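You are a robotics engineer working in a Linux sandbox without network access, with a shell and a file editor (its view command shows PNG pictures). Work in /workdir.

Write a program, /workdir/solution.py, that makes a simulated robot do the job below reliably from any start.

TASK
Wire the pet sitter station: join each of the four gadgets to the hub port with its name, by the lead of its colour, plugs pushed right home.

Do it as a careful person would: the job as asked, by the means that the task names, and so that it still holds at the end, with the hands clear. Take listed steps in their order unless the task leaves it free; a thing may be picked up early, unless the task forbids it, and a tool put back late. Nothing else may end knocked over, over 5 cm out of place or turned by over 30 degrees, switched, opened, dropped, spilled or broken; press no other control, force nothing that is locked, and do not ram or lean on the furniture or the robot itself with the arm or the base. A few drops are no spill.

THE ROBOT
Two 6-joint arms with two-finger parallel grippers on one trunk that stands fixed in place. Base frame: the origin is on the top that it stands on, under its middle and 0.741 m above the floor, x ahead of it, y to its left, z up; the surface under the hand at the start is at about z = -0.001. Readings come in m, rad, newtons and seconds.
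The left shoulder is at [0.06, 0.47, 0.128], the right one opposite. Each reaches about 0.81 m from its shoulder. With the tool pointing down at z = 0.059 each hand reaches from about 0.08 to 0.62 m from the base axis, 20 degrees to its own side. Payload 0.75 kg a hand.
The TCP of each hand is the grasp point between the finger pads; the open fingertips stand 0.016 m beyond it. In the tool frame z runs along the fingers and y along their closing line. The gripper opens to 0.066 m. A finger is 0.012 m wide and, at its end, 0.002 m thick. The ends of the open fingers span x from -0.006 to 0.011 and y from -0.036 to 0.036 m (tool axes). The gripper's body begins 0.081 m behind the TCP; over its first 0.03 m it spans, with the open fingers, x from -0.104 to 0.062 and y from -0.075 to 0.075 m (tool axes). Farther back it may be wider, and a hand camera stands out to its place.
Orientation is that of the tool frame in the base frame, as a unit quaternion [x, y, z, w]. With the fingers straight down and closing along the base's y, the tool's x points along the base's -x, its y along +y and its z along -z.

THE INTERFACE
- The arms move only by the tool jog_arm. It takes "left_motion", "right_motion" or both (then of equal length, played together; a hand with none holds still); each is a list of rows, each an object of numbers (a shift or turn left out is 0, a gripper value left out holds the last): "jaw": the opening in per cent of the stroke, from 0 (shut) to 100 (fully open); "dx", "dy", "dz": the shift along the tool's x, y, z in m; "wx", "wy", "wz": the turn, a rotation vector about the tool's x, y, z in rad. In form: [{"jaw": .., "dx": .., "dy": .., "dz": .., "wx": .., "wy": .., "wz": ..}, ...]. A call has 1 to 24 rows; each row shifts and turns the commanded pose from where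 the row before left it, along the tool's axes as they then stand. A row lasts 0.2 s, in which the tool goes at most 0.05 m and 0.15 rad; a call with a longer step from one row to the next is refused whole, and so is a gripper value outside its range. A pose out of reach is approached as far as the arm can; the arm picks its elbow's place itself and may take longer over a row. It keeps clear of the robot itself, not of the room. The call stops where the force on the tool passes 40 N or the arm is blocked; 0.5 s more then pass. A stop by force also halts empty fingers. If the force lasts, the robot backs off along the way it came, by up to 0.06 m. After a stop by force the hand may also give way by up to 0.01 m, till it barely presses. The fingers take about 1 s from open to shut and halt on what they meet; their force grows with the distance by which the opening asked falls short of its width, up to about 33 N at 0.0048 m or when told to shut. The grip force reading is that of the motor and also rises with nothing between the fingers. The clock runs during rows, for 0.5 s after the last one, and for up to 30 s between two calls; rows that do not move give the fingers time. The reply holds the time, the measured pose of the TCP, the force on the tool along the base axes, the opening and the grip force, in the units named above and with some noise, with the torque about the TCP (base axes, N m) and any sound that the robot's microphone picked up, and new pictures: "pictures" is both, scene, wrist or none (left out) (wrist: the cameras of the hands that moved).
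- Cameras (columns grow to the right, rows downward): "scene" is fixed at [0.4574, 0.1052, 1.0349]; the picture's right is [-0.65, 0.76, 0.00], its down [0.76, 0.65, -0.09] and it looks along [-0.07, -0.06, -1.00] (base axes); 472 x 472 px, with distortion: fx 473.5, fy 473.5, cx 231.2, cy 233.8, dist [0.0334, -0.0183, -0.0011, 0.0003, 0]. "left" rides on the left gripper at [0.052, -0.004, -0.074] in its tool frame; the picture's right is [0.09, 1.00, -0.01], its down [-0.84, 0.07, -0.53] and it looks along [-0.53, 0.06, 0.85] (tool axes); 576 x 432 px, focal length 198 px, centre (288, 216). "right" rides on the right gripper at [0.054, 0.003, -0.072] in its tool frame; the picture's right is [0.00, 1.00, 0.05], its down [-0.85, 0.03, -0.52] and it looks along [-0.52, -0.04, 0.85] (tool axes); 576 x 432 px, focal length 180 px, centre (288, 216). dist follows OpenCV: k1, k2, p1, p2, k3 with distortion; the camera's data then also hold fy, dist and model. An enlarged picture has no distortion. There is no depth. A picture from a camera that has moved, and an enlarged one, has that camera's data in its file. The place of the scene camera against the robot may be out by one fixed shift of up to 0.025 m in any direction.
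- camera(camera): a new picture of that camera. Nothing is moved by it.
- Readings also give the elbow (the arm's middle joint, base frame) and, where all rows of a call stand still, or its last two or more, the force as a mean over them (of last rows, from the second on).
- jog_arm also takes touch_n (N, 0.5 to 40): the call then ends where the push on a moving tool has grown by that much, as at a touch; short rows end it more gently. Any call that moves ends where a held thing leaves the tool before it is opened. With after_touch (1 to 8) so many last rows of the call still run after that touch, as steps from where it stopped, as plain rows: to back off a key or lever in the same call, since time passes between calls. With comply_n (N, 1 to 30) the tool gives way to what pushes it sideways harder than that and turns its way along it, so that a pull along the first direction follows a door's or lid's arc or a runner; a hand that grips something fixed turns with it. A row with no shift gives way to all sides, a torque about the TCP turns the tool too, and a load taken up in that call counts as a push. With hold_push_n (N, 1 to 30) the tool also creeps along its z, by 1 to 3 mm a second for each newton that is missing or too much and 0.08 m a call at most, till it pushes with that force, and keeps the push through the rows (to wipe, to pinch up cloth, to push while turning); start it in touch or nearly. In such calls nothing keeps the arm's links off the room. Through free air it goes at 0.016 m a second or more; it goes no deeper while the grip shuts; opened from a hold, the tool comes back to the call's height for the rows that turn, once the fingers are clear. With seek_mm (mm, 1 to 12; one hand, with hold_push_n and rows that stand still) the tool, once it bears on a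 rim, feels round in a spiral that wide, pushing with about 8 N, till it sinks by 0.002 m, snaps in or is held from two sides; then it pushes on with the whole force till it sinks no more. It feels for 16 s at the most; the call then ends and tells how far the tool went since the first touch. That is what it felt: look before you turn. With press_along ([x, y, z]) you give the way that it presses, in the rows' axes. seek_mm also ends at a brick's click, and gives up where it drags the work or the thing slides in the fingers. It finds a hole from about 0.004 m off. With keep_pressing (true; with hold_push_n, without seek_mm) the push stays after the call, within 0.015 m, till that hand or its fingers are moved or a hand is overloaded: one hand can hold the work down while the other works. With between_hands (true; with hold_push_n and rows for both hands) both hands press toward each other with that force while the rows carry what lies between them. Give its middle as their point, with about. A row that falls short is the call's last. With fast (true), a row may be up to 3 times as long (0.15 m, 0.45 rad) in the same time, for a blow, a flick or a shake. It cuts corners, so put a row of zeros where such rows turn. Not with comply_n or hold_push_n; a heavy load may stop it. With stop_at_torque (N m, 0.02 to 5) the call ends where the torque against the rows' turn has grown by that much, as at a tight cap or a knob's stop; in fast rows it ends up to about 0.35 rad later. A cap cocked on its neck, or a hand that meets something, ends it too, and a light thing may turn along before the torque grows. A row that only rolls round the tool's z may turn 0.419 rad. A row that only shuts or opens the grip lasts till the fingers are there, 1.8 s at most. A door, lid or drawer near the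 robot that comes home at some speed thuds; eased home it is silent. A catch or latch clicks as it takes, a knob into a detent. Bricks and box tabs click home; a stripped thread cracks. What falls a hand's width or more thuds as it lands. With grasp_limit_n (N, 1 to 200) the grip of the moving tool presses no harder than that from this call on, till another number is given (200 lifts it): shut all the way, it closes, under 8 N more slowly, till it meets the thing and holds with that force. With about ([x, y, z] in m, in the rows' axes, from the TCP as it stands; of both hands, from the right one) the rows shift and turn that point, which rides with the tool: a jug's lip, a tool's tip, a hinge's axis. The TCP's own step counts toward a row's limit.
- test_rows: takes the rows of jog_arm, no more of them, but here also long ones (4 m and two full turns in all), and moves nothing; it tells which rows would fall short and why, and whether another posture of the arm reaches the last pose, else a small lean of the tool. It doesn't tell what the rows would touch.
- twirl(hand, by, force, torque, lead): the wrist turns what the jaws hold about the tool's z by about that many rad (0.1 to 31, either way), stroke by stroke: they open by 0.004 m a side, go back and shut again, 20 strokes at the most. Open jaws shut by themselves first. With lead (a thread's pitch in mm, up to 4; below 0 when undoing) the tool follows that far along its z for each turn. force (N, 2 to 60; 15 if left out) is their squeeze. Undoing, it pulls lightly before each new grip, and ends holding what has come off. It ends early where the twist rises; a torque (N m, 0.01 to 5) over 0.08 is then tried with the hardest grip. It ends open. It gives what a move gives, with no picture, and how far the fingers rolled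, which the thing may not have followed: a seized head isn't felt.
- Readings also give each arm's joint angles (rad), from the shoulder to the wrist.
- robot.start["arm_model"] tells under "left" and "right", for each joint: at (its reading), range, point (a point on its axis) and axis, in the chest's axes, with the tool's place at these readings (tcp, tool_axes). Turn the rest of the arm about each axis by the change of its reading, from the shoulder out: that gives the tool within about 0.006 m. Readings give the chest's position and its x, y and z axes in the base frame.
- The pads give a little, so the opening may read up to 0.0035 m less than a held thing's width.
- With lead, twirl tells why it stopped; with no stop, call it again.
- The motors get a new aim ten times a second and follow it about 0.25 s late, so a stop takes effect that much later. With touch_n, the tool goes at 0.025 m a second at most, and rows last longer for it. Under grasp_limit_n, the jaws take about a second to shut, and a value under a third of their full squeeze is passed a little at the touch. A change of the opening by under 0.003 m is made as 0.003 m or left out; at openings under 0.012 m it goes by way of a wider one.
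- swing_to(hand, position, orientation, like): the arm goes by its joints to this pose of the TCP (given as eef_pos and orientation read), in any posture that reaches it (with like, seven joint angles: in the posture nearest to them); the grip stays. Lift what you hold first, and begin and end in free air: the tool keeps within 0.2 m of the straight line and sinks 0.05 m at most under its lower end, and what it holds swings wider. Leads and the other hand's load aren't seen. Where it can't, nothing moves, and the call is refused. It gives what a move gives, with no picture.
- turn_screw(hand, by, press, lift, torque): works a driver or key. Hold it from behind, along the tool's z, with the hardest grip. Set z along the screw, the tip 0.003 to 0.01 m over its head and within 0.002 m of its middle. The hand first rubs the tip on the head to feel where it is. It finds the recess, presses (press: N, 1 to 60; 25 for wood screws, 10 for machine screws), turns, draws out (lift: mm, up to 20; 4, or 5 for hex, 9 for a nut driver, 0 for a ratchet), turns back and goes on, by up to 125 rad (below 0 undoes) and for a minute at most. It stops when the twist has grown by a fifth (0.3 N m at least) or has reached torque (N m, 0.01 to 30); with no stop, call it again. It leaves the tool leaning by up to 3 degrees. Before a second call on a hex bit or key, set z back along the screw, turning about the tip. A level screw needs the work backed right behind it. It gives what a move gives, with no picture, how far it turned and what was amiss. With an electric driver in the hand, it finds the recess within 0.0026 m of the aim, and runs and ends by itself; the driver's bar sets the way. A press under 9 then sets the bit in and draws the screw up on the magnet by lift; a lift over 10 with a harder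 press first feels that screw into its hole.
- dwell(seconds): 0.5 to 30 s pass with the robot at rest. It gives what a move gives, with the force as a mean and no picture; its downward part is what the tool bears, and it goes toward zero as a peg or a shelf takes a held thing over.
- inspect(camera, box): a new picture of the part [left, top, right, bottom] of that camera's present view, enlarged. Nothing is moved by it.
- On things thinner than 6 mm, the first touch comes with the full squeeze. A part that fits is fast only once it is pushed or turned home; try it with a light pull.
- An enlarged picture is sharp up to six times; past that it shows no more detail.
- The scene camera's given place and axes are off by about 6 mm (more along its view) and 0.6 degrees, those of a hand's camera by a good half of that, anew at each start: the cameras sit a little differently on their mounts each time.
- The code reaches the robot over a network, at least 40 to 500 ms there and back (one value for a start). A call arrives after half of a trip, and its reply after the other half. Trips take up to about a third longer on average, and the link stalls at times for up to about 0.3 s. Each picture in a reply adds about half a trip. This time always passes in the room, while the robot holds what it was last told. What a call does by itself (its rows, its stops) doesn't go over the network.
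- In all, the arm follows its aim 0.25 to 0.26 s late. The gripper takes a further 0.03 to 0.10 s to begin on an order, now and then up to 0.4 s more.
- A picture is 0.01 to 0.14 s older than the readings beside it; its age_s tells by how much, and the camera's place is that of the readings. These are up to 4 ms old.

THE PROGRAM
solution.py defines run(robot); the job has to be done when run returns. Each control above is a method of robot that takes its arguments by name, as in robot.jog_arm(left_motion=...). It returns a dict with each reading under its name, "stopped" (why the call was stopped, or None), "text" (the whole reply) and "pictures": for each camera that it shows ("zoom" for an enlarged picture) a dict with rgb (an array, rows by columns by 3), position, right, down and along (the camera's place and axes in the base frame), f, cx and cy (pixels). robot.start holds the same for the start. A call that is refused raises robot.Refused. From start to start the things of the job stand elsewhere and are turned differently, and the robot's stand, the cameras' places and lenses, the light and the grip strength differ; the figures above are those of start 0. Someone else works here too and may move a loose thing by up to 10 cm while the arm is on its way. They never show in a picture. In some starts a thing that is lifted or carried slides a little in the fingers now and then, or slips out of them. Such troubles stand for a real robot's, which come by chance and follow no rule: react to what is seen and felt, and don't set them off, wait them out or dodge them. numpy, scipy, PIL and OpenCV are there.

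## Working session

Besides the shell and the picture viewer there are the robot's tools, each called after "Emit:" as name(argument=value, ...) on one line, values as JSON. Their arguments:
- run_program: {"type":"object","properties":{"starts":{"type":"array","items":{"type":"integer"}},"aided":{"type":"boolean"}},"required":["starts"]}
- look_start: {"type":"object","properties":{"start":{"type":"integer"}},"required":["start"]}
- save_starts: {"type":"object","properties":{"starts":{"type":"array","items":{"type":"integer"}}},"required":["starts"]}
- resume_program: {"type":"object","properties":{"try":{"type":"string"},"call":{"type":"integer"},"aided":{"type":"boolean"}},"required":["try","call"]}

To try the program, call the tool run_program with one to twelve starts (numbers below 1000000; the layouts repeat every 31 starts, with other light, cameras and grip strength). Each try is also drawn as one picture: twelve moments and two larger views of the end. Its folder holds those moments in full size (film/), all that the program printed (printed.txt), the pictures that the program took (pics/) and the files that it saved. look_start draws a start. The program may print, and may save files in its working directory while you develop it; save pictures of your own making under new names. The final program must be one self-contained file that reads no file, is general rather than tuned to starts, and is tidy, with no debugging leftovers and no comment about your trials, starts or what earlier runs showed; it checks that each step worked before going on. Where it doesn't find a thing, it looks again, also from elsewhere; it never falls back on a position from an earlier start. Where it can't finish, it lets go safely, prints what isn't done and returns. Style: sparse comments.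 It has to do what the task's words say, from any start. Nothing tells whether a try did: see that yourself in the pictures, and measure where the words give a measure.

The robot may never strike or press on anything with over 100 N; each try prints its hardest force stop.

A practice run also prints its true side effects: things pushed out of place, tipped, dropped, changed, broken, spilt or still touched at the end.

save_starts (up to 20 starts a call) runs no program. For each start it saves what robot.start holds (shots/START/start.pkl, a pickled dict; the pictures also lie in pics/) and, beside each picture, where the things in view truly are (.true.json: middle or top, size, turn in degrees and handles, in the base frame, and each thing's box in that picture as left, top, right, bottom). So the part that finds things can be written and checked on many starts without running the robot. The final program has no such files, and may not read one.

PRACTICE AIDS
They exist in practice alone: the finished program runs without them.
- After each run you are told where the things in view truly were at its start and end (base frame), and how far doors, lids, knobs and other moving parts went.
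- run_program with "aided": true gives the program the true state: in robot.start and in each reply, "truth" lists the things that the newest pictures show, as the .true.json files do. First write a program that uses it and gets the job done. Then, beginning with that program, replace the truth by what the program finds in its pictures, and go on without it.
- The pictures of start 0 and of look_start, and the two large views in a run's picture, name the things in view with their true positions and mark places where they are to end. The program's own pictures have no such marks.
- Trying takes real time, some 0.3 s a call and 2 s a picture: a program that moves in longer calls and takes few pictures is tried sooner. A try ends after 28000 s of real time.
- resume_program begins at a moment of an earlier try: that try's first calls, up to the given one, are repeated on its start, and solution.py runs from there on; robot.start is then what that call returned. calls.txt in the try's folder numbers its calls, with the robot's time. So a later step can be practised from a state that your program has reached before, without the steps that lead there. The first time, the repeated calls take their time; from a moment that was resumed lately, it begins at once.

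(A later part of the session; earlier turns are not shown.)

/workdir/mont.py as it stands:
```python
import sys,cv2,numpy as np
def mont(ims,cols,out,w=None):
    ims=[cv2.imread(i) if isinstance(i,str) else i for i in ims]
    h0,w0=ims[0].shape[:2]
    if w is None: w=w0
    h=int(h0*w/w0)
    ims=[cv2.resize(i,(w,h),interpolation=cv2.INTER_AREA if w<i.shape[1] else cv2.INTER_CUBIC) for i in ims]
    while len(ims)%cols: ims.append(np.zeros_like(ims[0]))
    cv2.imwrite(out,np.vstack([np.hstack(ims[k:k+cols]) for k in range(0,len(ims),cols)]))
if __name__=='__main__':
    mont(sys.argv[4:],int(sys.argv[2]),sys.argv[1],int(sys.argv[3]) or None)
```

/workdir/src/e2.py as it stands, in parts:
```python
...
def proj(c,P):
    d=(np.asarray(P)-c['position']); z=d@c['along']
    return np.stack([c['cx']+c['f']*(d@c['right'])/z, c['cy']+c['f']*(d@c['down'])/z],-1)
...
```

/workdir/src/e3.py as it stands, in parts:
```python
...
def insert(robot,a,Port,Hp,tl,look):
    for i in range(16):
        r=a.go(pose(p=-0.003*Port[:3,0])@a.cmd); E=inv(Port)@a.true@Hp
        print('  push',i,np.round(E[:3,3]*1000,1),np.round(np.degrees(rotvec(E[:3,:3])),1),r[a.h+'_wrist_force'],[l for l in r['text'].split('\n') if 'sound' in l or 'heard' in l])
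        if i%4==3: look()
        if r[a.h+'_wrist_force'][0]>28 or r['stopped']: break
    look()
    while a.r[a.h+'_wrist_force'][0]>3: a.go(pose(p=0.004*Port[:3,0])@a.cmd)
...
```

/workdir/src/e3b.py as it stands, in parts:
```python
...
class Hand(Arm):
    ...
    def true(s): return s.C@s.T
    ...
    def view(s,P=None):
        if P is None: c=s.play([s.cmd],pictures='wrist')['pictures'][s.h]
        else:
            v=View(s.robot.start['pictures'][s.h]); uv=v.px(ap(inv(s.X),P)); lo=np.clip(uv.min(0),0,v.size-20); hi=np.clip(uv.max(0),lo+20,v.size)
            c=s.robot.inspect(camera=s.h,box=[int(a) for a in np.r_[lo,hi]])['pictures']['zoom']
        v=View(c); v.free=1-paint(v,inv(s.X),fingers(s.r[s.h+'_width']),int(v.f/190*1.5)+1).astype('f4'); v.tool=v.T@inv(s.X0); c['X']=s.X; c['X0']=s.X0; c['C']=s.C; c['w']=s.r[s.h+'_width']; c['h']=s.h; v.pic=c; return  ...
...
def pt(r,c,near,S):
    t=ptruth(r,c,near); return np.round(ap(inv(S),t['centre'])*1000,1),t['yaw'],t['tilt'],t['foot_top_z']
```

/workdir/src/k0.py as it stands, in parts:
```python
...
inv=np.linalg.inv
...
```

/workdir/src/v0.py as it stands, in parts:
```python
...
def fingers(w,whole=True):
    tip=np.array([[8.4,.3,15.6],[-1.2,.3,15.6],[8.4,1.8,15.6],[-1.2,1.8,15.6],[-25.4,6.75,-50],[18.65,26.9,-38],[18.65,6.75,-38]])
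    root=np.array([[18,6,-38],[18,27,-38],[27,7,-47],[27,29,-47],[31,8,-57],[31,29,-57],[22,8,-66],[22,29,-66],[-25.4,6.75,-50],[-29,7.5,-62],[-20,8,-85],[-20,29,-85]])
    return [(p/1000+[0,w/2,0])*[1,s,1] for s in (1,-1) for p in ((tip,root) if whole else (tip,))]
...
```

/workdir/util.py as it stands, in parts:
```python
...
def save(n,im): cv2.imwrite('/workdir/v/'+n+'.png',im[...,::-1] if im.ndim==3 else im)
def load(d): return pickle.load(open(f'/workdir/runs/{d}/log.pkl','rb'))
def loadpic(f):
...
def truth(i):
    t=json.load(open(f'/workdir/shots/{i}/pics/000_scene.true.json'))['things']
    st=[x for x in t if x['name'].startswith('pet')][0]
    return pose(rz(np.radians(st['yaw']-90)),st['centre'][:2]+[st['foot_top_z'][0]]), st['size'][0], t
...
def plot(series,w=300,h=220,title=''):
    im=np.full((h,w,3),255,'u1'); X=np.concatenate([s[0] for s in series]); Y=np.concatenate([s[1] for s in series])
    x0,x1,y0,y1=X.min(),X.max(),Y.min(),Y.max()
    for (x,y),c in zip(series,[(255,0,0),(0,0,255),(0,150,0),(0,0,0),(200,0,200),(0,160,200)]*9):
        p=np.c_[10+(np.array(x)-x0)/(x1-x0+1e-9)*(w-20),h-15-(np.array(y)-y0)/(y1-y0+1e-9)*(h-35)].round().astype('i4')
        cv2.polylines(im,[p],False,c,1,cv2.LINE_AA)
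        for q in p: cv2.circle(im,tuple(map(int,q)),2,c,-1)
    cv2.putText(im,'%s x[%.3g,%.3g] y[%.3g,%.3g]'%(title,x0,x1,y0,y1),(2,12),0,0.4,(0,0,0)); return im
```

```bash
mkdir -p /workdir/p && cd /workdir/p && cat > 1geo.py <<'EOF'
"""Wire the pet sitter station: each gadget to the hub port of its name, by the lead of its colour."""
import itertools

import cv2
import numpy as np
from numpy.linalg import inv, norm
from scipy.spatial import cKDTree
from scipy.spatial.transform import Rotation

MM = 0.001
DEG = np.pi / 180


# ---------------------------------------------------------------- poses (4 x 4, single or stacked)

def shift(x=0.0, y=0.0, z=0.0):
    p = np.stack(np.broadcast_arrays(x, y, z), -1)
    T = np.tile(np.eye(4), p.shape[:-1] + (1, 1))
    T[..., :3, 3] = p
    return T


def turn(axis, angle):
    T = np.tile(np.eye(4), np.shape(angle) + (1, 1))
    i, j = {'x': (1, 2), 'y': (2, 0), 'z': (0, 1)}[axis]
    T[..., i, i] = T[..., j, j] = np.cos(angle)
    T[..., j, i] = np.sin(angle)
    T[..., i, j] = -np.sin(angle)
    return T


def spin(vector):
    T = np.eye(4)
    T[:3, :3] = cv2.Rodrigues(np.asarray(vector, float))[0]
    return T


def rotvec(T):
    return Rotation.from_matrix(T[..., :3, :3]).as_rotvec()


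def heading(T):
    return np.arctan2(T[..., 1, 0], T[..., 0, 0])


def apply(T, points):
    moved = np.asarray(points) @ np.swapaxes(T[..., :3, :3], -1, -2)
    return moved + (T[:3, 3] if T.ndim == 2 else T[..., None, :3, 3])


def nudge(T, x, pivot=np.zeros(3)):
    D = spin(x[3:6])
    D[:3, 3] = x[:3] + pivot - D[:3, :3] @ pivot
    return T @ D


def blend(A, B, t):
    T = A @ spin(t * rotvec(inv(A) @ B))
    T[:3, 3] += t * (B[:3, 3] - A[:3, 3])
    return T


def combinations(*axes):
    return [a.ravel() for a in np.meshgrid(*axes, indexing='ij')]


# ---------------------------------------------------------------- arm kinematics

SIDE = {'left': -1, 'right': 1}
UPPER_ARM, FOREARM, HAND, BEND = 0.3059, 0.3, 0.1997, 0.196
STRETCH = 0.603
LOW = np.array([-3.03, -1.75, BEND + 0.1, -3.03, 0.15, -3.035])
HIGH = np.array([3.03, 1.21, 3.05, 3.03, 2.18, 3.035])


def shoulder(side):
    return np.array([0.06, -0.47 * side, 0.128])


def links(side, q):
    base = shift(*shoulder(side)) @ turn('z', side * q[..., 0])
    elbow = base @ turn('y', q[..., 1] + BEND) @ shift(z=UPPER_ARM)
    wrist = elbow @ turn('y', q[..., 2] - BEND) @ shift(z=FOREARM)
    roll = turn('z', side * q[..., 3]) @ turn('y', q[..., 4]) @ turn('z', side * q[..., 5])
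    return base, elbow, wrist, wrist @ roll @ shift(z=HAND)


def forward(side, q):
    return links(side, q)[-1]


def to_wrist(side, T):
    return T[..., :3, 3] - HAND * T[..., :3, 2] - shoulder(side)


def joints(side, T):
    w = to_wrist(side, T)
    waist = np.arctan2(w[..., 1], w[..., 0])
    bend = np.arccos(np.clip(((w * w).sum(-1) - UPPER_ARM ** 2 - FOREARM ** 2) / (2 * UPPER_ARM * FOREARM), -1, 1))
    lift = np.arctan2(norm(w[..., :2], axis=-1), w[..., 2])
    lift = lift - np.arctan2(FOREARM * np.sin(bend), UPPER_ARM + FOREARM * np.cos(bend))
    M = turn('y', -lift - bend) @ turn('z', -waist) @ T
    return np.stack([side * waist, lift - BEND, bend + BEND, side * np.arctan2(M[..., 1, 2], M[..., 0, 2]),
                     np.arccos(np.clip(M[..., 2, 2], -1, 1)), side * np.arctan2(M[..., 2, 1], -M[..., 2, 0])], -1)


def jacobian(side, q):
    return (forward(side, q + 1e-5 * np.eye(6)) - forward(side, q))[:, :3, 3].T / 1e-5


def within_reach(side, T):
    """T, leaning toward the shoulder as little as the arm's length allows."""
    for _ in range(200):
        w = to_wrist(side, T)
        if norm(w) <= STRETCH and joints(side, T)[1] < HIGH[1] - 0.01:
            break
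        axis = T[:3, :3].T @ np.cross(T[:3, 2], w)
        T = T @ spin(0.005 * axis / norm(axis))
    return T
EOF
cat > 2model.py <<'EOF'


# ---------------------------------------------------------------- shapes, in mm at nominal size
# Station frame: x out of the ported face, y along it from the hub's middle, z up from the board.
# Plug frame: x from the front of the body toward the cable, y across its width.

COLOURS = ('green', 'black', 'blue', 'red')
PORTS = [('blue', -270), ('green', -168), ('green', -69), ('blue', -23),
         ('black', 23), ('red', 69), ('red', 165), ('black', 270)]
PORT_Z, BAR_Z, LABEL_Z = 38.3, 22.4, 57.6
HOLE = {'green': (4.6,), 'black': (6.6,), 'blue': (13.2, 9.2), 'red': (13.3, 5.7)}
TIP = {'green': (3.5,), 'black': (5.5,), 'blue': (12, 8), 'red': (12, 4.5)}
TIP_LENGTH = {'green': 14, 'black': 10, 'blue': 13, 'red': 9}
WIDTH = {'green': 14, 'black': 14, 'blue': 17, 'red': 18}
LABEL = {'green': ('SPEAKER', 5.5, (-16.82, -11.42, -6.04, -0.67, 5.33, 10.76, 16.26)),
         'black': ('TREATS', 6.65, (-16.54, -9.84, -2.99, 3.68, 9.58, 15.83)),
         'blue': ('CAMERA', 6.05, (-16.3, -9.9, -3.0, 3.62, 9.9, 16.07)),
         'red': ('LASER', 7.77, (-15.87, -8.47, -0.55, 7.23, 15.13))}
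FONT = {
    'A': [(-12, 100, -49, 0, -28, 0, -19, 26, 19, 26, 28, 0, 49, 0, 12, 100), (0, 84, 14, 41, -14, 41)],
    'C': [(-15, 101, -30, 93, -42, 78, -47, 51, -42, 25, -28, 7, -8, -2, 15, -2, 35, 7, 47, 25, 31, 32, 21, 18, 4, 13,
           -14, 18, -26, 37, -25, 67, -14, 83, 3, 88, 18, 84, 28, 71, 46, 77, 35, 93, 12, 102)],
    'E': [(-41, 100, -41, 0, 41, 0, 41, 16, -20, 16, -20, 43, 33, 43, 33, 58, -20, 58, -20, 84, 38, 84, 38, 100)],
    'K': [(-45, 100, -45, 0, -25, 0, -25, 36, -12, 46, 22, 0, 46, 0, 2, 57, 42, 100, 19, 100, -25, 55, -25, 100)],
    'L': [(-37, 100, -37, 0, 37, 0, 37, 16, -17, 16, -17, 100)],
    'M': [(-51, 100, -51, 0, -33, 0, -33, 80, -8, 0, 8, 0, 33, 80, 33, 0, 51, 0, 51, 100, 23, 100, 0, 24, -23, 100)],
    'P': [(-41, 100, -41, 0, -21, 0, -21, 35, 17, 37, 33, 47, 41, 66, 38, 83, 28, 94, 11, 100),
          (-21, 85, 13, 84, 21, 74, 20, 60, 9, 51, -21, 51)],
    'R': [(-45, 100, -45, 0, -25, 0, -25, 38, 0, 38, 23, 0, 46, 0, 19, 42, 36, 53, 42, 72, 34, 91, 12, 100),
          (-25, 84, 14, 83, 21, 75, 21, 63, 11, 54, -25, 54)],
    'S': [(-22, 98, -38, 84, -36, 61, -23, 50, 16, 39, 24, 28, 15, 15, -12, 15, -24, 29, -43, 25, -33, 7, -13, -1,
           13, -1, 35, 8, 43, 30, 33, 51, -14, 65, -20, 75, -11, 85, 13, 85, 21, 74, 40, 78, 31, 95, 4, 102)],
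    'T': [(-43, 100, -43, 84, -10, 84, -10, 0, 10, 0, 10, 84, 43, 84, 43, 100)]}


def box(xs, ys, zs):
    return np.array(list(itertools.product(xs, ys, zs)), float)


def section(size):
    """Anticlockwise outline of a circle (diameter,) or a rectangle (width, height)."""
    if len(size) == 2:
        return np.array([(-1, -1), (1, -1), (1, 1), (-1, 1)]) * size / 2
    a = np.arange(24) * np.pi / 12
    return np.c_[np.cos(a), np.sin(a)] * size[0] / 2


def rounded(width, height, radius):
    a = (np.arange(20) + 0.5) * np.pi / 10
    ring = np.c_[np.cos(a), np.sin(a)]
    return radius * ring + np.sign(ring) * (np.array([width, height]) / 2 - radius)


def loft(axis, *rings):
    return np.vstack([np.insert(ring, axis, at, 1) for at, ring in rings])


def plug_parts(colour, scale):
    """Body, boot and tip, each as the corners of a convex solid."""
    body, tip = rounded(WIDTH[colour], 14, 2.5), section(TIP[colour])
    parts = [loft(0, (0, body), (30, body)), loft(0, (30, section((8.4,))), (42, section((5.4,)))),
             loft(0, (0, tip), (-TIP_LENGTH[colour], tip))]
    return [part * MM * scale for part in parts]


def port_marks(colour, y, scale, lettering=True):
    """Outlines of the hole, the colour bar and the name, with the ink on their left."""
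    shapes = [section(HOLE[colour]) + (y, PORT_Z), section((28, 4)) + (y, BAR_Z)]
    word, height, middles = LABEL[colour]
    for letter, middle in zip(word, middles if lettering else ()):
        shapes += [(np.reshape(s, (-1, 2)) - (0, 50)) * height / 100 + (y + middle, LABEL_Z) for s in FONT[letter]]
    return [loft(0, (0, shape)) * MM * scale for shape in shapes]


def finger_parts(opening):
    """Both blades, then both roots, in the tool frame."""
    blade = [(8.4, .3, 15.6), (-1.2, .3, 15.6), (8.4, 1.8, 15.6), (-1.2, 1.8, 15.6),
             (-25.4, 6.75, -50), (18.65, 26.9, -38), (18.65, 6.75, -38)]
    root = [(18, 6, -38), (18, 27, -38), (27, 7, -47), (27, 29, -47), (31, 8, -57), (31, 29, -57),
            (22, 8, -66), (22, 29, -66), (-25.4, 6.75, -50), (-29, 7.5, -62), (-20, 8, -85), (-20, 29, -85)]
    return [(np.array(part) * MM + (0, opening / 2, 0)) * (1, sign, 1) for part in (blade, root) for sign in (1, -1)]
EOF
cat > 3vision.py <<'EOF'


# ---------------------------------------------------------------- fitting shapes to pictures

class View:
    def __init__(self, picture):
        self.rgb = picture['rgb'].astype(np.float32)
        self.size = np.array(self.rgb.shape[1::-1])
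        self.focal = picture['f']
        self.centre = np.array([picture['cx'], picture['cy']]) - 0.5
        u, _, v = np.linalg.svd(np.column_stack([picture['right'], picture['down'], picture['along']]))
        self.pose = shift(*picture['position'])
        self.pose[:3, :3] = u @ v
        self.free = np.ones(self.rgb.shape[:2], np.float32)

    def pixels(self, T, points):
        p = apply(T, points)
        return p[..., :2] / np.maximum(p[..., 2:], MM) * self.focal + self.centre

    def per_mm(self, T, point):
        return self.focal * MM / max(apply(T, point)[2], 0.05)

    def cover(self, T, parts, grow=0):
        mask = np.zeros(self.rgb.shape[:2], np.uint8)
        for part in parts:
            hull = cv2.convexHull(np.clip(self.pixels(T, part), -2e4, 2e4).round().astype(np.int32))
            cv2.fillConvexPoly(mask, hull, 1)
            cv2.polylines(mask, [hull], True, 1, int(2 * grow + 1))
        return mask

    def hide(self, T, parts, grow):
        self.free = self.free * (1 - self.cover(T, parts, grow))

    def darkness(self):
        return -np.log(cv2.GaussianBlur(self.rgb.mean(2), (0, 0), 0.7) + 25)

    def tint(self, colour):
        r, g, b = np.log(cv2.GaussianBlur(self.rgb, (0, 0), 0.8) + 20).transpose(2, 0, 1)
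        return {'red': r - g, 'blue': b - r, 'green': 1.5 * (g - r), 'black': -np.max([r, g, b + 0.3], 0)}[colour]

    def trace(self, T, polygons, gap):
        """Points about gap pixels apart along closed polygons, with their normals in the picture."""
        points, normals = [np.zeros((0, 3))], [np.zeros((0, 2))]
        for polygon in polygons:
            loop = np.vstack([polygon, polygon[:1]])
            step = np.diff(self.pixels(T, loop), axis=0)
            length = norm(step, axis=1) + 1e-9
            run = np.r_[0, np.cumsum(length)]
            count = int(np.clip(run[-1] / gap, 4, 1500))
            at = (np.arange(count) + 0.5) * run[-1] / count
            i = np.searchsorted(run, at, 'right') - 1
            t = ((at - run[i]) / length[i])[:, None]
            points.append(loop[i] * (1 - t) + loop[i + 1] * t)
            normals.append(step[i, ::-1] * (-1, 1) / length[i, None])
        return np.vstack(points), np.vstack(normals)

    def silhouette(self, T, parts, gap):
        hulls = [cv2.convexHull(self.pixels(T, p).astype(np.float32), None, True, False)[:, 0] for p in parts]
        return self.trace(T, [part[hull] for part, hull in zip(parts, hulls)], gap)


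def sample(image, uv):
    grid = np.asarray(uv, np.float32).reshape(-1, uv.shape[-2], 2)
    return cv2.remap(image, grid, None, cv2.INTER_LINEAR).reshape(uv.shape[:-1] + image.shape[2:])


def nearest_edges(image, uv, normals, reach):
    """Offset and strength of the best fall in value along each normal (in colour: of any change)."""
    at = np.arange(-np.ceil(reach) - 2, np.ceil(reach) + 2.1)
    profile = sample(image, uv[:, None] + at[:, None] * normals[:, None])
    fall = profile[:, :-2] - profile[:, 2:]
    if fall.ndim == 3:
        fall = norm(fall, axis=2)
    peaks = fall[:, 1:-1] * (fall[:, 1:-1] >= np.maximum(fall[:, :-2], fall[:, 2:]))
    k = np.argmax(peaks / (1 + (at[2:-2] / reach) ** 2), 1)
    i = np.arange(len(k))
    a, b, c = fall[i, k], fall[i, k + 1], fall[i, k + 2]
    return at[k + 2] + np.clip(0.5 * (a - c) / np.minimum(a - 2 * b + c, -1e-9), -1, 1), np.maximum(peaks[i, k], 0)


def solve(residual, weight, x, rounds=4):
    """Robust least squares; x is in units of its prior spread."""
    unit = np.eye(len(x))
    for _ in range(rounds):
        r = residual(x)
        J = np.column_stack([(residual(x + 1e-3 * e) - r) / 1e-3 for e in unit])
        w = weight / (1 + r * r)
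        x = x - np.linalg.solve((J.T * w) @ J + unit, J.T @ (w * r) + x)
    return x


def edge_maps(image, free, shrink, pad):
    """For 16 directions, how clearly the value falls that way at each pixel."""
    gy, gx = np.gradient(cv2.GaussianBlur(image, (0, 0), 0.5 * shrink)[::shrink, ::shrink])
    size = np.hypot(gx, gy) + 1e-6
    maps = []
    for a in np.arange(16) * np.pi / 8:
        m = (np.maximum(-(gx * np.cos(a) + gy * np.sin(a)) / size, 0) ** 4 * np.minimum(size / 0.08, 1)).astype('f4')
        maps.append(np.pad((0.5 * (m + cv2.dilate(m, np.ones((3, 3)))) - 0.2) * free[::shrink, ::shrink], pad))
    return maps


def best_shift(maps, uv, normals, reach):
    """The shift of an outline, within reach, that matches the edge maps (padded by twice that) best."""
    span = 2 * reach + 1
    score = np.zeros((span, span), np.float32)
    ways = np.round(np.arctan2(normals[:, 1], normals[:, 0]) * 8 / np.pi).astype(int) % 16
    for (u, v), way in zip((np.round(uv).astype(int) + reach).tolist(), ways):
        if 0 <= u <= maps[0].shape[1] - span and 0 <= v <= maps[0].shape[0] - span:
            score += maps[way][v:v + span, u:u + span]
    v, u = np.unravel_index(score.argmax(), score.shape)
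    return score[v, u], np.array([u, v]) - reach


def fit(view, image, outline, guess, pivot, spread, within):
    """Pose of a shape in the camera's frame, and the share of its outline that the picture shows there.

    outline(T, gap, fine) gives its points and normals; it is sought up to within mm from the guess.
    """
    per_mm = view.per_mm(guess, pivot)

    def pose(x):
        return nudge(guess, x * spread, pivot)

    def refine(x):
        for reach in np.maximum(np.array([1.8, 1.0, 0.7, 0.5]) * per_mm, 1.5):
            points, normals = outline(pose(x), max(0.5 * per_mm, 1.5), reach < max(1.5 * per_mm, 1.6))
            uv = view.pixels(pose(x), points)
            seen = sample(view.free, uv) > 0.99 if len(uv) else np.zeros(0, bool)
            if seen.sum() < 25:
                return 0.0, x
            points, normals, uv = points[seen], normals[seen], uv[seen]
            offset, strength = nearest_edges(image, uv, normals, reach)
            weight = np.minimum(strength / 0.15, 1) ** 2
            x = solve(lambda y: (((view.pixels(pose(y), points) - uv) * normals).sum(1) - offset) / (0.35 * reach),
                      0.3 * weight, x, 3)
        return np.mean(weight * (abs(offset) < 0.6 * reach)), x

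    quality, best = refine(np.zeros(6))
    points, normals = outline(guess, 1.5 * per_mm, per_mm > 4)
    if quality > 0.85 or not len(points):
        return pose(best), quality
    shrink = max(1, int(per_mm / 1.7))
    reach = int(within * per_mm / shrink) + 1
    maps = edge_maps(image, view.free, shrink, 2 * reach)
    trials = []
    for x in np.random.default_rng(0).normal(size=(30 + 10 * int(within), 6)) * (0.9, 0.3, 0.9, 0.9, 0.6, 0.9):
        uv = view.pixels(pose(x), points)
        score, offset = best_shift(maps, uv / shrink, normals, reach)
        trials.append((score, uv + offset * shrink))
    for _, uv in sorted(trials, key=lambda trial: -trial[0])[:6]:
        weight = 100 * np.repeat(sample(view.free, uv), 2)
        found = refine(solve(lambda y: (view.pixels(pose(y), points) - uv).ravel() / (20 * per_mm), weight, np.zeros(6)))
        if found[0] > quality:
            quality, best = found
        if quality > 0.85:
            break
    return pose(best), quality


def fit_face(view, guess, scale, y, spread, within):
    """The station's pose from the marks on its face around y."""
    def outline(T, gap, fine):
        marks = []
        for colour, at in PORTS:
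            middle = np.array([0, at, PORT_Z]) * MM * scale
            inside = np.abs(view.pixels(T, middle) - view.size / 2) < view.size / 2 + 25 * view.per_mm(T, middle)
            if inside.all() and apply(T, middle)[2] > 0.05:
                marks += port_marks(colour, at, scale, fine and view.per_mm(T, middle) > 1.5)
        return view.trace(T, marks, gap)
    return fit(view, view.darkness(), outline, guess, np.array([0, y, 0.04]), spread, within)


def fit_plug(view, guess, scale, colour, spread, within):
    body, boot, _ = plug_parts(colour, scale)

    def outline(T, gap, fine):
        found = []
        for part, other in ((body, boot), (boot, body)):
            points, normals = view.silhouette(T, [part], gap)
            outer = sample(view.cover(T, [other], 1), view.pixels(T, points)) == 0
            outer &= points[:, 0] < 41 * MM * scale
            found.append((points[outer], normals[outer]))
        return [np.vstack(column) for column in zip(*found)]
    return fit(view, view.tint(colour), outline, guess, np.array([0.015, 0, 0]), spread, within)


def fit_mount(view, mount, opening):
    """The hand camera's pose on the tool, set right by where it sees the fingers."""
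    image, T = view.darkness(), inv(mount)
    points, normals = view.silhouette(T, finger_parts(opening)[:2], 2)
    points, normals = points[points[:, 2] > -0.02], normals[points[:, 2] > -0.02]
    offsets = np.column_stack(combinations(*[np.arange(-10, 11)] * 3)) * MM
    uv = view.pixels(T, points[None, ::2] - offsets[:, None])
    contrast = sample(image, uv - 2 * normals[::2]) - sample(image, uv + 2 * normals[::2])
    x = offsets[np.minimum(contrast, 0.6).mean(1).argmax()] / 0.004
    for reach in (4, 2, 2):
        uv = view.pixels(T, points - 0.004 * x)
        offset, strength = nearest_edges(image, uv, normals, reach)
        x = solve(lambda y: (((view.pixels(T, points - 0.004 * y) - uv) * normals).sum(1) - offset) / 0.4,
                  strength > 0.1, x)
    return shift(*0.004 * x) @ mount


def spread_of(mm, degrees):
    return np.r_[np.ones(3) * mm * MM, np.ones(3) * degrees * DEG]
EOF
cd /workdir && cat > u2.py <<'EOF'
import glob,json,pickle,time,sys
for _f in sorted(glob.glob('/workdir/p/[1-8]*.py')): exec(compile(open(_f).read(),_f,'exec'))
from mont import mont
np.set_printoptions(precision=3,suppress=True,linewidth=200)
def load(d): return pickle.load(open(glob.glob(f'/workdir/runs/{d}/log.pkl')[0],'rb'))
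def truth(i):
    t=json.load(open(f'/workdir/shots/{i}/pics/000_scene.true.json'))['things']
    st=[x for x in t if x['name'].startswith('pet')][0]; s=st['size'][0]/0.636
    return shift(*st['centre'][:2],st['foot_top_z'][0])@turn('z',(st['yaw']-90)*DEG)@shift(0.0447*s), s, t
def six(T): return np.r_[T[:3,3]/MM,rotvec(T)/DEG].round(1)
def dots(im,v,T,P,col=(0,255,255),k=1):
    for u in ((v.pixels(T,P)+0.5)*k-0.5).round().astype(int):
        if 0<=u[0]<im.shape[1] and 0<=u[1]<im.shape[0]: im[u[1],u[0]]=col
    return im
def poly(im,v,T,Ps,col=(0,255,255),k=1,hull=False):
    for p in Ps:
        if apply(T,p)[:,2].min()<0.02: continue
        h=np.clip(((v.pixels(T,p)+0.5)*k-0.5)*8,-1e6,1e6).round().astype(np.int32)
        cv2.polylines(im,[cv2.convexHull(h) if hull else h],True,col,1,cv2.LINE_AA,3)
    return im
def bgr(v): return np.ascontiguousarray(v.rgb[...,::-1].astype('u1'))
def plot(series,w=300,h=220,title='',line=True):
    im=np.full((h,w,3),255,'u1'); X=np.concatenate([s[0] for s in series]); Y=np.concatenate([s[1] for s in series])
    x0,x1,y0,y1=X.min(),X.max(),Y.min(),Y.max()
    for (x,y),c in zip(series,[(255,0,0),(0,0,255),(0,150,0),(0,0,0),(200,0,200),(0,160,200)]*9):
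        p=np.c_[10+(np.array(x)-x0)/(x1-x0+1e-9)*(w-20),h-15-(np.array(y)-y0)/(y1-y0+1e-9)*(h-35)].round().astype('i4')
        if line: cv2.polylines(im,[p],False,c,1,cv2.LINE_AA)
        for q in p: cv2.circle(im,tuple(map(int,q)),2,c,-1)
    cv2.putText(im,'%s x[%.3g,%.3g] y[%.3g,%.3g]'%(title,x0,x1,y0,y1),(2,12),0,0.4,(0,0,0)); return im
EOF
cat > a10.py <<'EOF'
from u2 import *
ims=[]; rng=np.random.default_rng(1)
for run,i in (('009_start16',16),('009_start25',25),('007_start10',10)):
    S,s,t=truth(i)
    for n,k,r,tag in load(run)[1:]:
        for name,c in r['pictures'].items():
            if 'TS' not in c: continue
            v=View(c); v.hide(inv(c['X']),finger_parts(c['w']),v.focal/190*1.5+1); T0=c['TS']; y=inv(T0)[1,3]; wide=name!='zoom'
            sp=spread_of(8,3) if wide else spread_of(3,1); g=nudge(T0,rng.normal(size=6)*sp,np.array([0,y,0.04])); t0=time.time()
            T,q=fit_face(v,g,s,y,sp,25 if wide else 10); P=shift(0,y,0.04)
            print(run,name,'%.2f %.1fs'%(q,time.time()-t0),six(inv(T0@P)@g@P),six(inv(T0@P)@T@P))
            if q<0.75: ims.append(poly(bgr(v),v,T,sum([port_marks(a,b,s) for a,b in PORTS],[])))
mont(ims[:12],4,'v/m.png',450)
EOF
python3 a10.py | awk '{printf "%s %s %s|", substr($2,1,1),$3,$4} END{print ""}'; python3 a10.py | tail -22
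```

```text
l 0.94 0.2s|l 0.87 0.0s|z 1.00 0.0s|l 0.88 0.0s|z 1.00 0.1s|l 0.94 0.2s|z 1.00 0.1s|l 0.99 0.2s|z 1.00 0.0s|l 0.86 0.3s|z 1.00 0.0s|l 0.90 0.3s|z 0.99 0.0s|l 0.89 0.3s|z 0.99 0.1s|l 0.95 0.3s|z 0.98 0.1s|l 0.92 0.3s|z 1.00 0.1s|l 0.94 0.3s|z 0.99 0.1s|l 0.86 0.3s|z 1.00 0.0s|l 0.93 0.3s|z 0.99 0.0s|l 0.98 0.2s|l 0.95 0.2s|z 1.00 0.1s|l 0.84 0.2s|z 1.00 0.0s|l 0.61 0.3s|z 1.00 0.1s|l 0.85 0.3s|z 1.00 0.1s|l 0.95 0.3s|z 1.00 0.0s|l 1.00 0.0s|z 1.00 0.0s|l 0.96 0.3s|z 1.00 0.1s|l 0.99 0.3s|z 0.99 0.0s|l 0.92 0.0s|z 0.99 0.1s|l 1.00 0.3s|z 0.99 0.1s|l 0.90 0.3s|z 0.99 0.0s|l 0.99 0.0s|z 1.00 0.0s|l 0.99 0.0s|z 1.00 0.0s|z 0.81 0.1s|z 0.28 0.1s|z 0.74 0.1s|r 0.95 0.2s|z 0.35 0.1s|z 0.36 0.1s|z 0.58 0.1s|z 0.38 0.1s|l 0.94 0.2s|z 0.08 0.1s|z 0.42 0.1s|z 0.57 0.1s|z 0.30 0.1s|
009_start25 zoom 0.99 0.1s [ 1.3 -0.7 -2.6  0.6 -1.8 -1. ] [-0.3  0.  -0.2  0.   0.  -0.2]
009_start25 left 1.00 0.3s [  0.3 -10.9   0.2  -0.2   2.7  -2.7] [ 0.3 -0.1 -0.1  0.1  1.4 -0.1]
009_start25 zoom 0.99 0.1s [-1.9  1.  -7.4  3.1 -0.7 -0.7] [-0.3 -0.  -0.2  0.1 -0.2 -0.2]
009_start25 left 0.90 0.3s [  6.9  -0.3 -14.2   1.9   2.6  -1.3] [ 1.  -0.2  0.3  0.2  1.6 -0.3]
009_start25 zoom 0.99 0.0s [-0.8  1.5 -2.7  0.4  0.2 -0.7] [-0.4  0.  -0.2  0.  -0.5 -0. ]
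009_start25 left 0.99 0.0s [-11.1  -1.8  -7.    3.    0.4   2.3] [-0.2 -0.  -0.3  0.3  0.8 -0.3]
009_start25 zoom 1.00 0.0s [ 0.4  0.8 -2.3  0.7  1.8 -0.3] [-0.2 -0.1 -0.1  0.2 -0.2 -0.3]
007_start10 left 0.99 0.0s [-4.7 -1.3 -3.9 -2.1  0.4 -0.9] [ 0.1  0.  -0.3 -0.3  1.7  0.3]
007_start10 zoom 1.00 0.0s [ 4.3  0.   1.   1.  -0.3  1.4] [ 3.5  0.2 -0.2  1.2  0.7 -0.3]
007_start10 zoom 0.81 0.1s [-1.9 -2.4 -1.1 -0.1 -1.4 -0. ] [ 3.  -1.7 -1.3 -0.2 -0.5 -0.4]
007_start10 zoom 0.28 0.1s [-5.   4.2 -0.2 -0.6 -0.9 -0.4] [ 3.1 -2.3 -6.4 -0.1 -0.2  0. ]
007_start10 zoom 0.74 0.1s [-0.7 -3.1 -2.8 -0.2 -0.5  0.9] [ 4.8 -2.5 -3.9 -0.3 -1.2  0.2]
007_start10 right 0.95 0.2s [ 9.1  0.1  3.8 -4.   1.9 -0.1] [-0.4  0.6 -0.5 -1.8  1.4  2.4]
007_start10 zoom 0.35 0.1s [ 1.5  4.8 -6.8  0.3 -1.1  0.6] [-3.6  3.9  5.7 -0.6 -1.4  0.2]
007_start10 zoom 0.36 0.1s [-3.9 -1.5  0.6  0.6  0.1 -0.8] [-9.3 -1.6  5.8  0.1  0.2 -1.3]
007_start10 zoom 0.58 0.1s [-1.7  2.7 -0.  -1.7  0.8  0.4] [-15.1  -5.9   9.5  -1.7   2.1   0.5]
007_start10 zoom 0.38 0.1s [ 2.6 -1.   2.5 -1.1  0.6 -0.5] [-7.9 -0.8 12.3 -0.8  0.9 -0.2]
007_start10 left 0.94 0.3s [ 5.4  8.  -5.9 -0.2  0.1  3.6] [-5.4 -1.  -3.9 -0.3  1.7  0.8]
007_start10 zoom 0.08 0.1s [ 2.1 -3.7  1.4  0.7  2.1 -1.7] [ 2.1 -5.9  1.3  1.3  2.4 -1.7]
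007_start10 zoom 0.42 0.2s [-1.6  4.  -4.1 -1.2  0.5  1. ] [ 2.2 -1.9 -8.5 -1.5  0.4  1.1]
007_start10 zoom 0.57 0.2s [-2.   1.6  0.4  1.5 -0.   1. ] [ 2.7 -3.8 -7.7  1.   0.1  0.5]
007_start10 zoom 0.30 0.1s [-2.7 -0.6 -0.3  1.1  0.6 -0.8] [ 2.4 -2.3 -7.2  1.5  0.7 -0.4]
```

View /workdir/v/m.png

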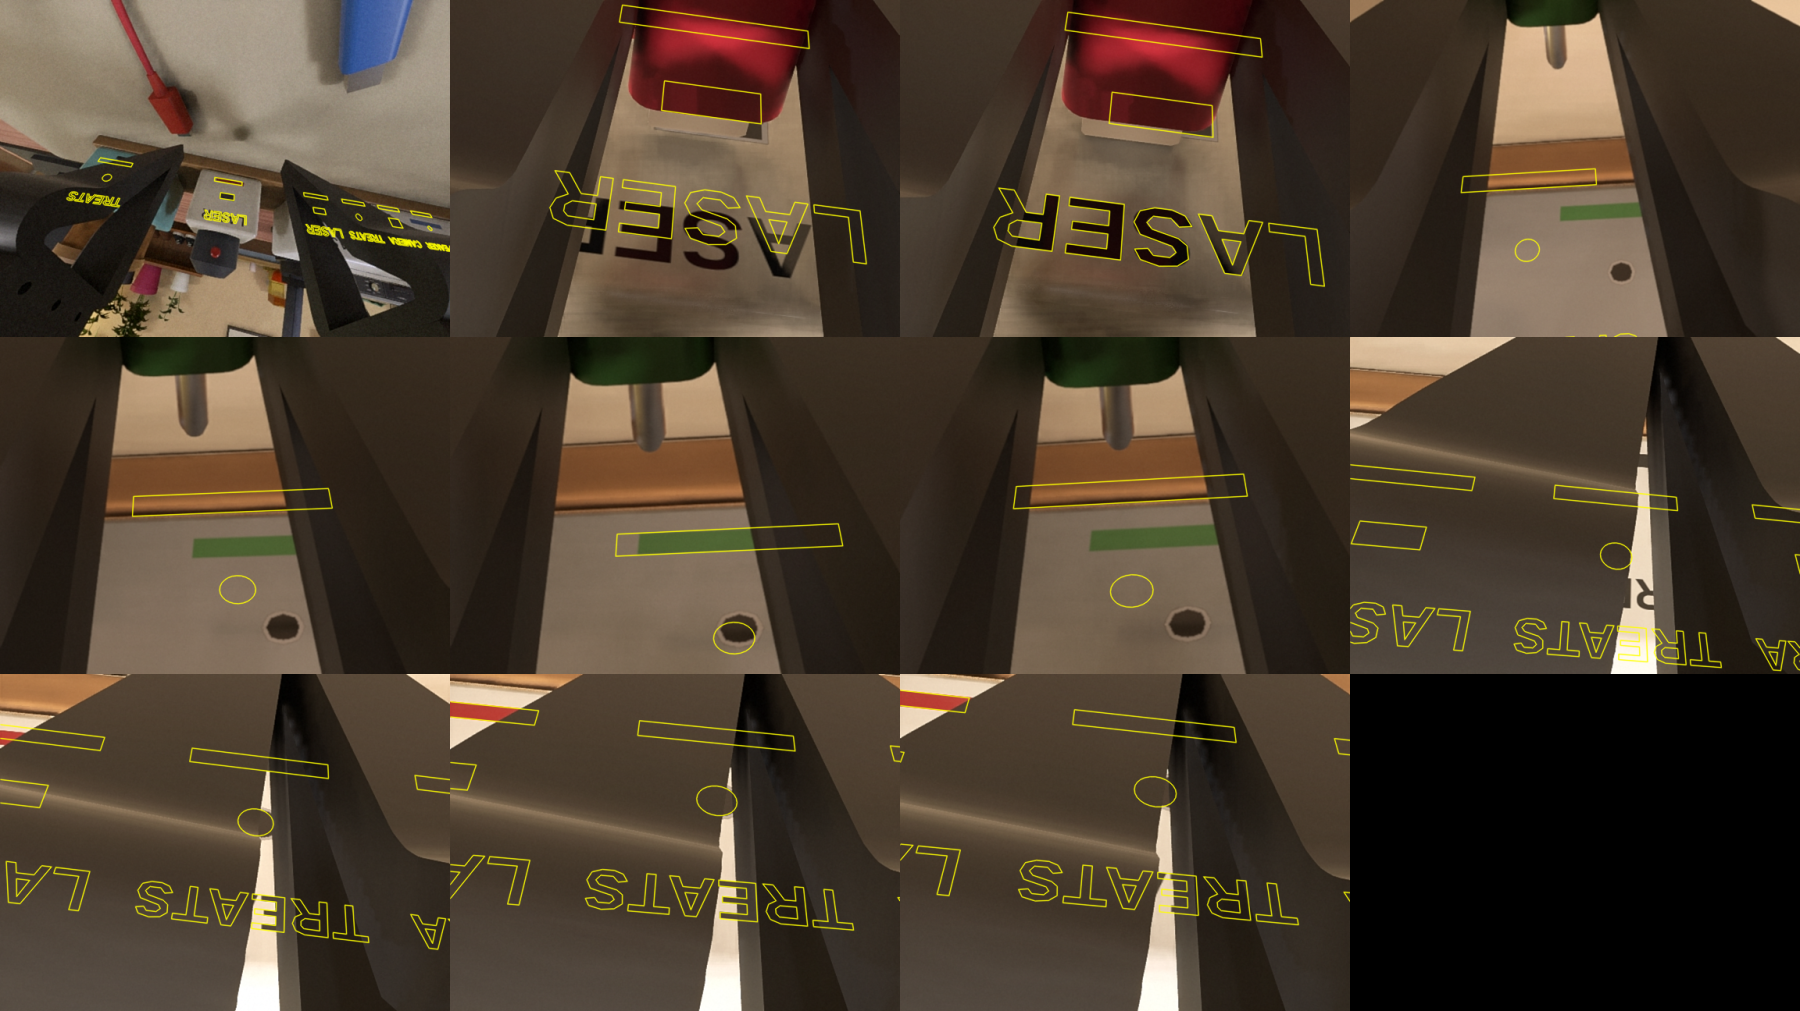

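```bash
cd /workdir && cat >> p/2model.py <<'EOF'


# middle x, middle y, depth, width, bottom, top, radius of the upright edges, colour
SOLIDS = [(-44.7, 0, 89.4, 636, 0, 14, 2, (90, 55, 30)),
          (-31, -270, 62, 62, 14, 68, 4, (200, 190, 180)),
          (-36, -168, 72, 72, 14, 114, 4, (130, 120, 115)),
          (-40, 0, 80, 190, 14, 68, 4, (205, 195, 180)),
          (-31, 165, 62, 62, 14, 68, 4, (190, 170, 140)),
          (-41, 270, 82, 82, 14, 68, 4, (95, 140, 115)),
          (-31, -270, 50, 50, 68, 118, 25, (205, 195, 185)),
          (-31, 165, 40, 40, 68, 105, 20, (50, 45, 42)),
          (-41, 270, 68, 68, 68, 116, 34, (150, 100, 55))]
EOF
cat > a11.py <<'EOF'
from u2 import *
ims=[]
S,s,t=truth(16); k=0
def solids(s): return [loft(2,(z,rounded(d,w,r)+(x,y)))*MM*s for x,y,d,w,z0,z1,r,c in SOLIDS for z in (z0,z1)]
for n,kw,r,tag in load('009_start16')[1:]:
    for name,c in r['pictures'].items():
        if name=='zoom' or 'TS' not in c: continue
        k+=1
        if k not in (1,3,5,13): continue
        v=View(c); v.hide(inv(c['X']),finger_parts(c['w']),3); T0=c['TS']; y=inv(T0)[1,3]
        T,q=fit_face(v,T0,s,y,spread_of(8,3),25)
        im=cv2.resize(bgr(v),None,fx=3,fy=3,interpolation=2); ims.append(poly(im,v,T,solids(s),k=3)[500:1200,400:1300])
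mont(ims,2,'v/m.png',900)
EOF
python3 a11.py
```

```text
(no output)
```

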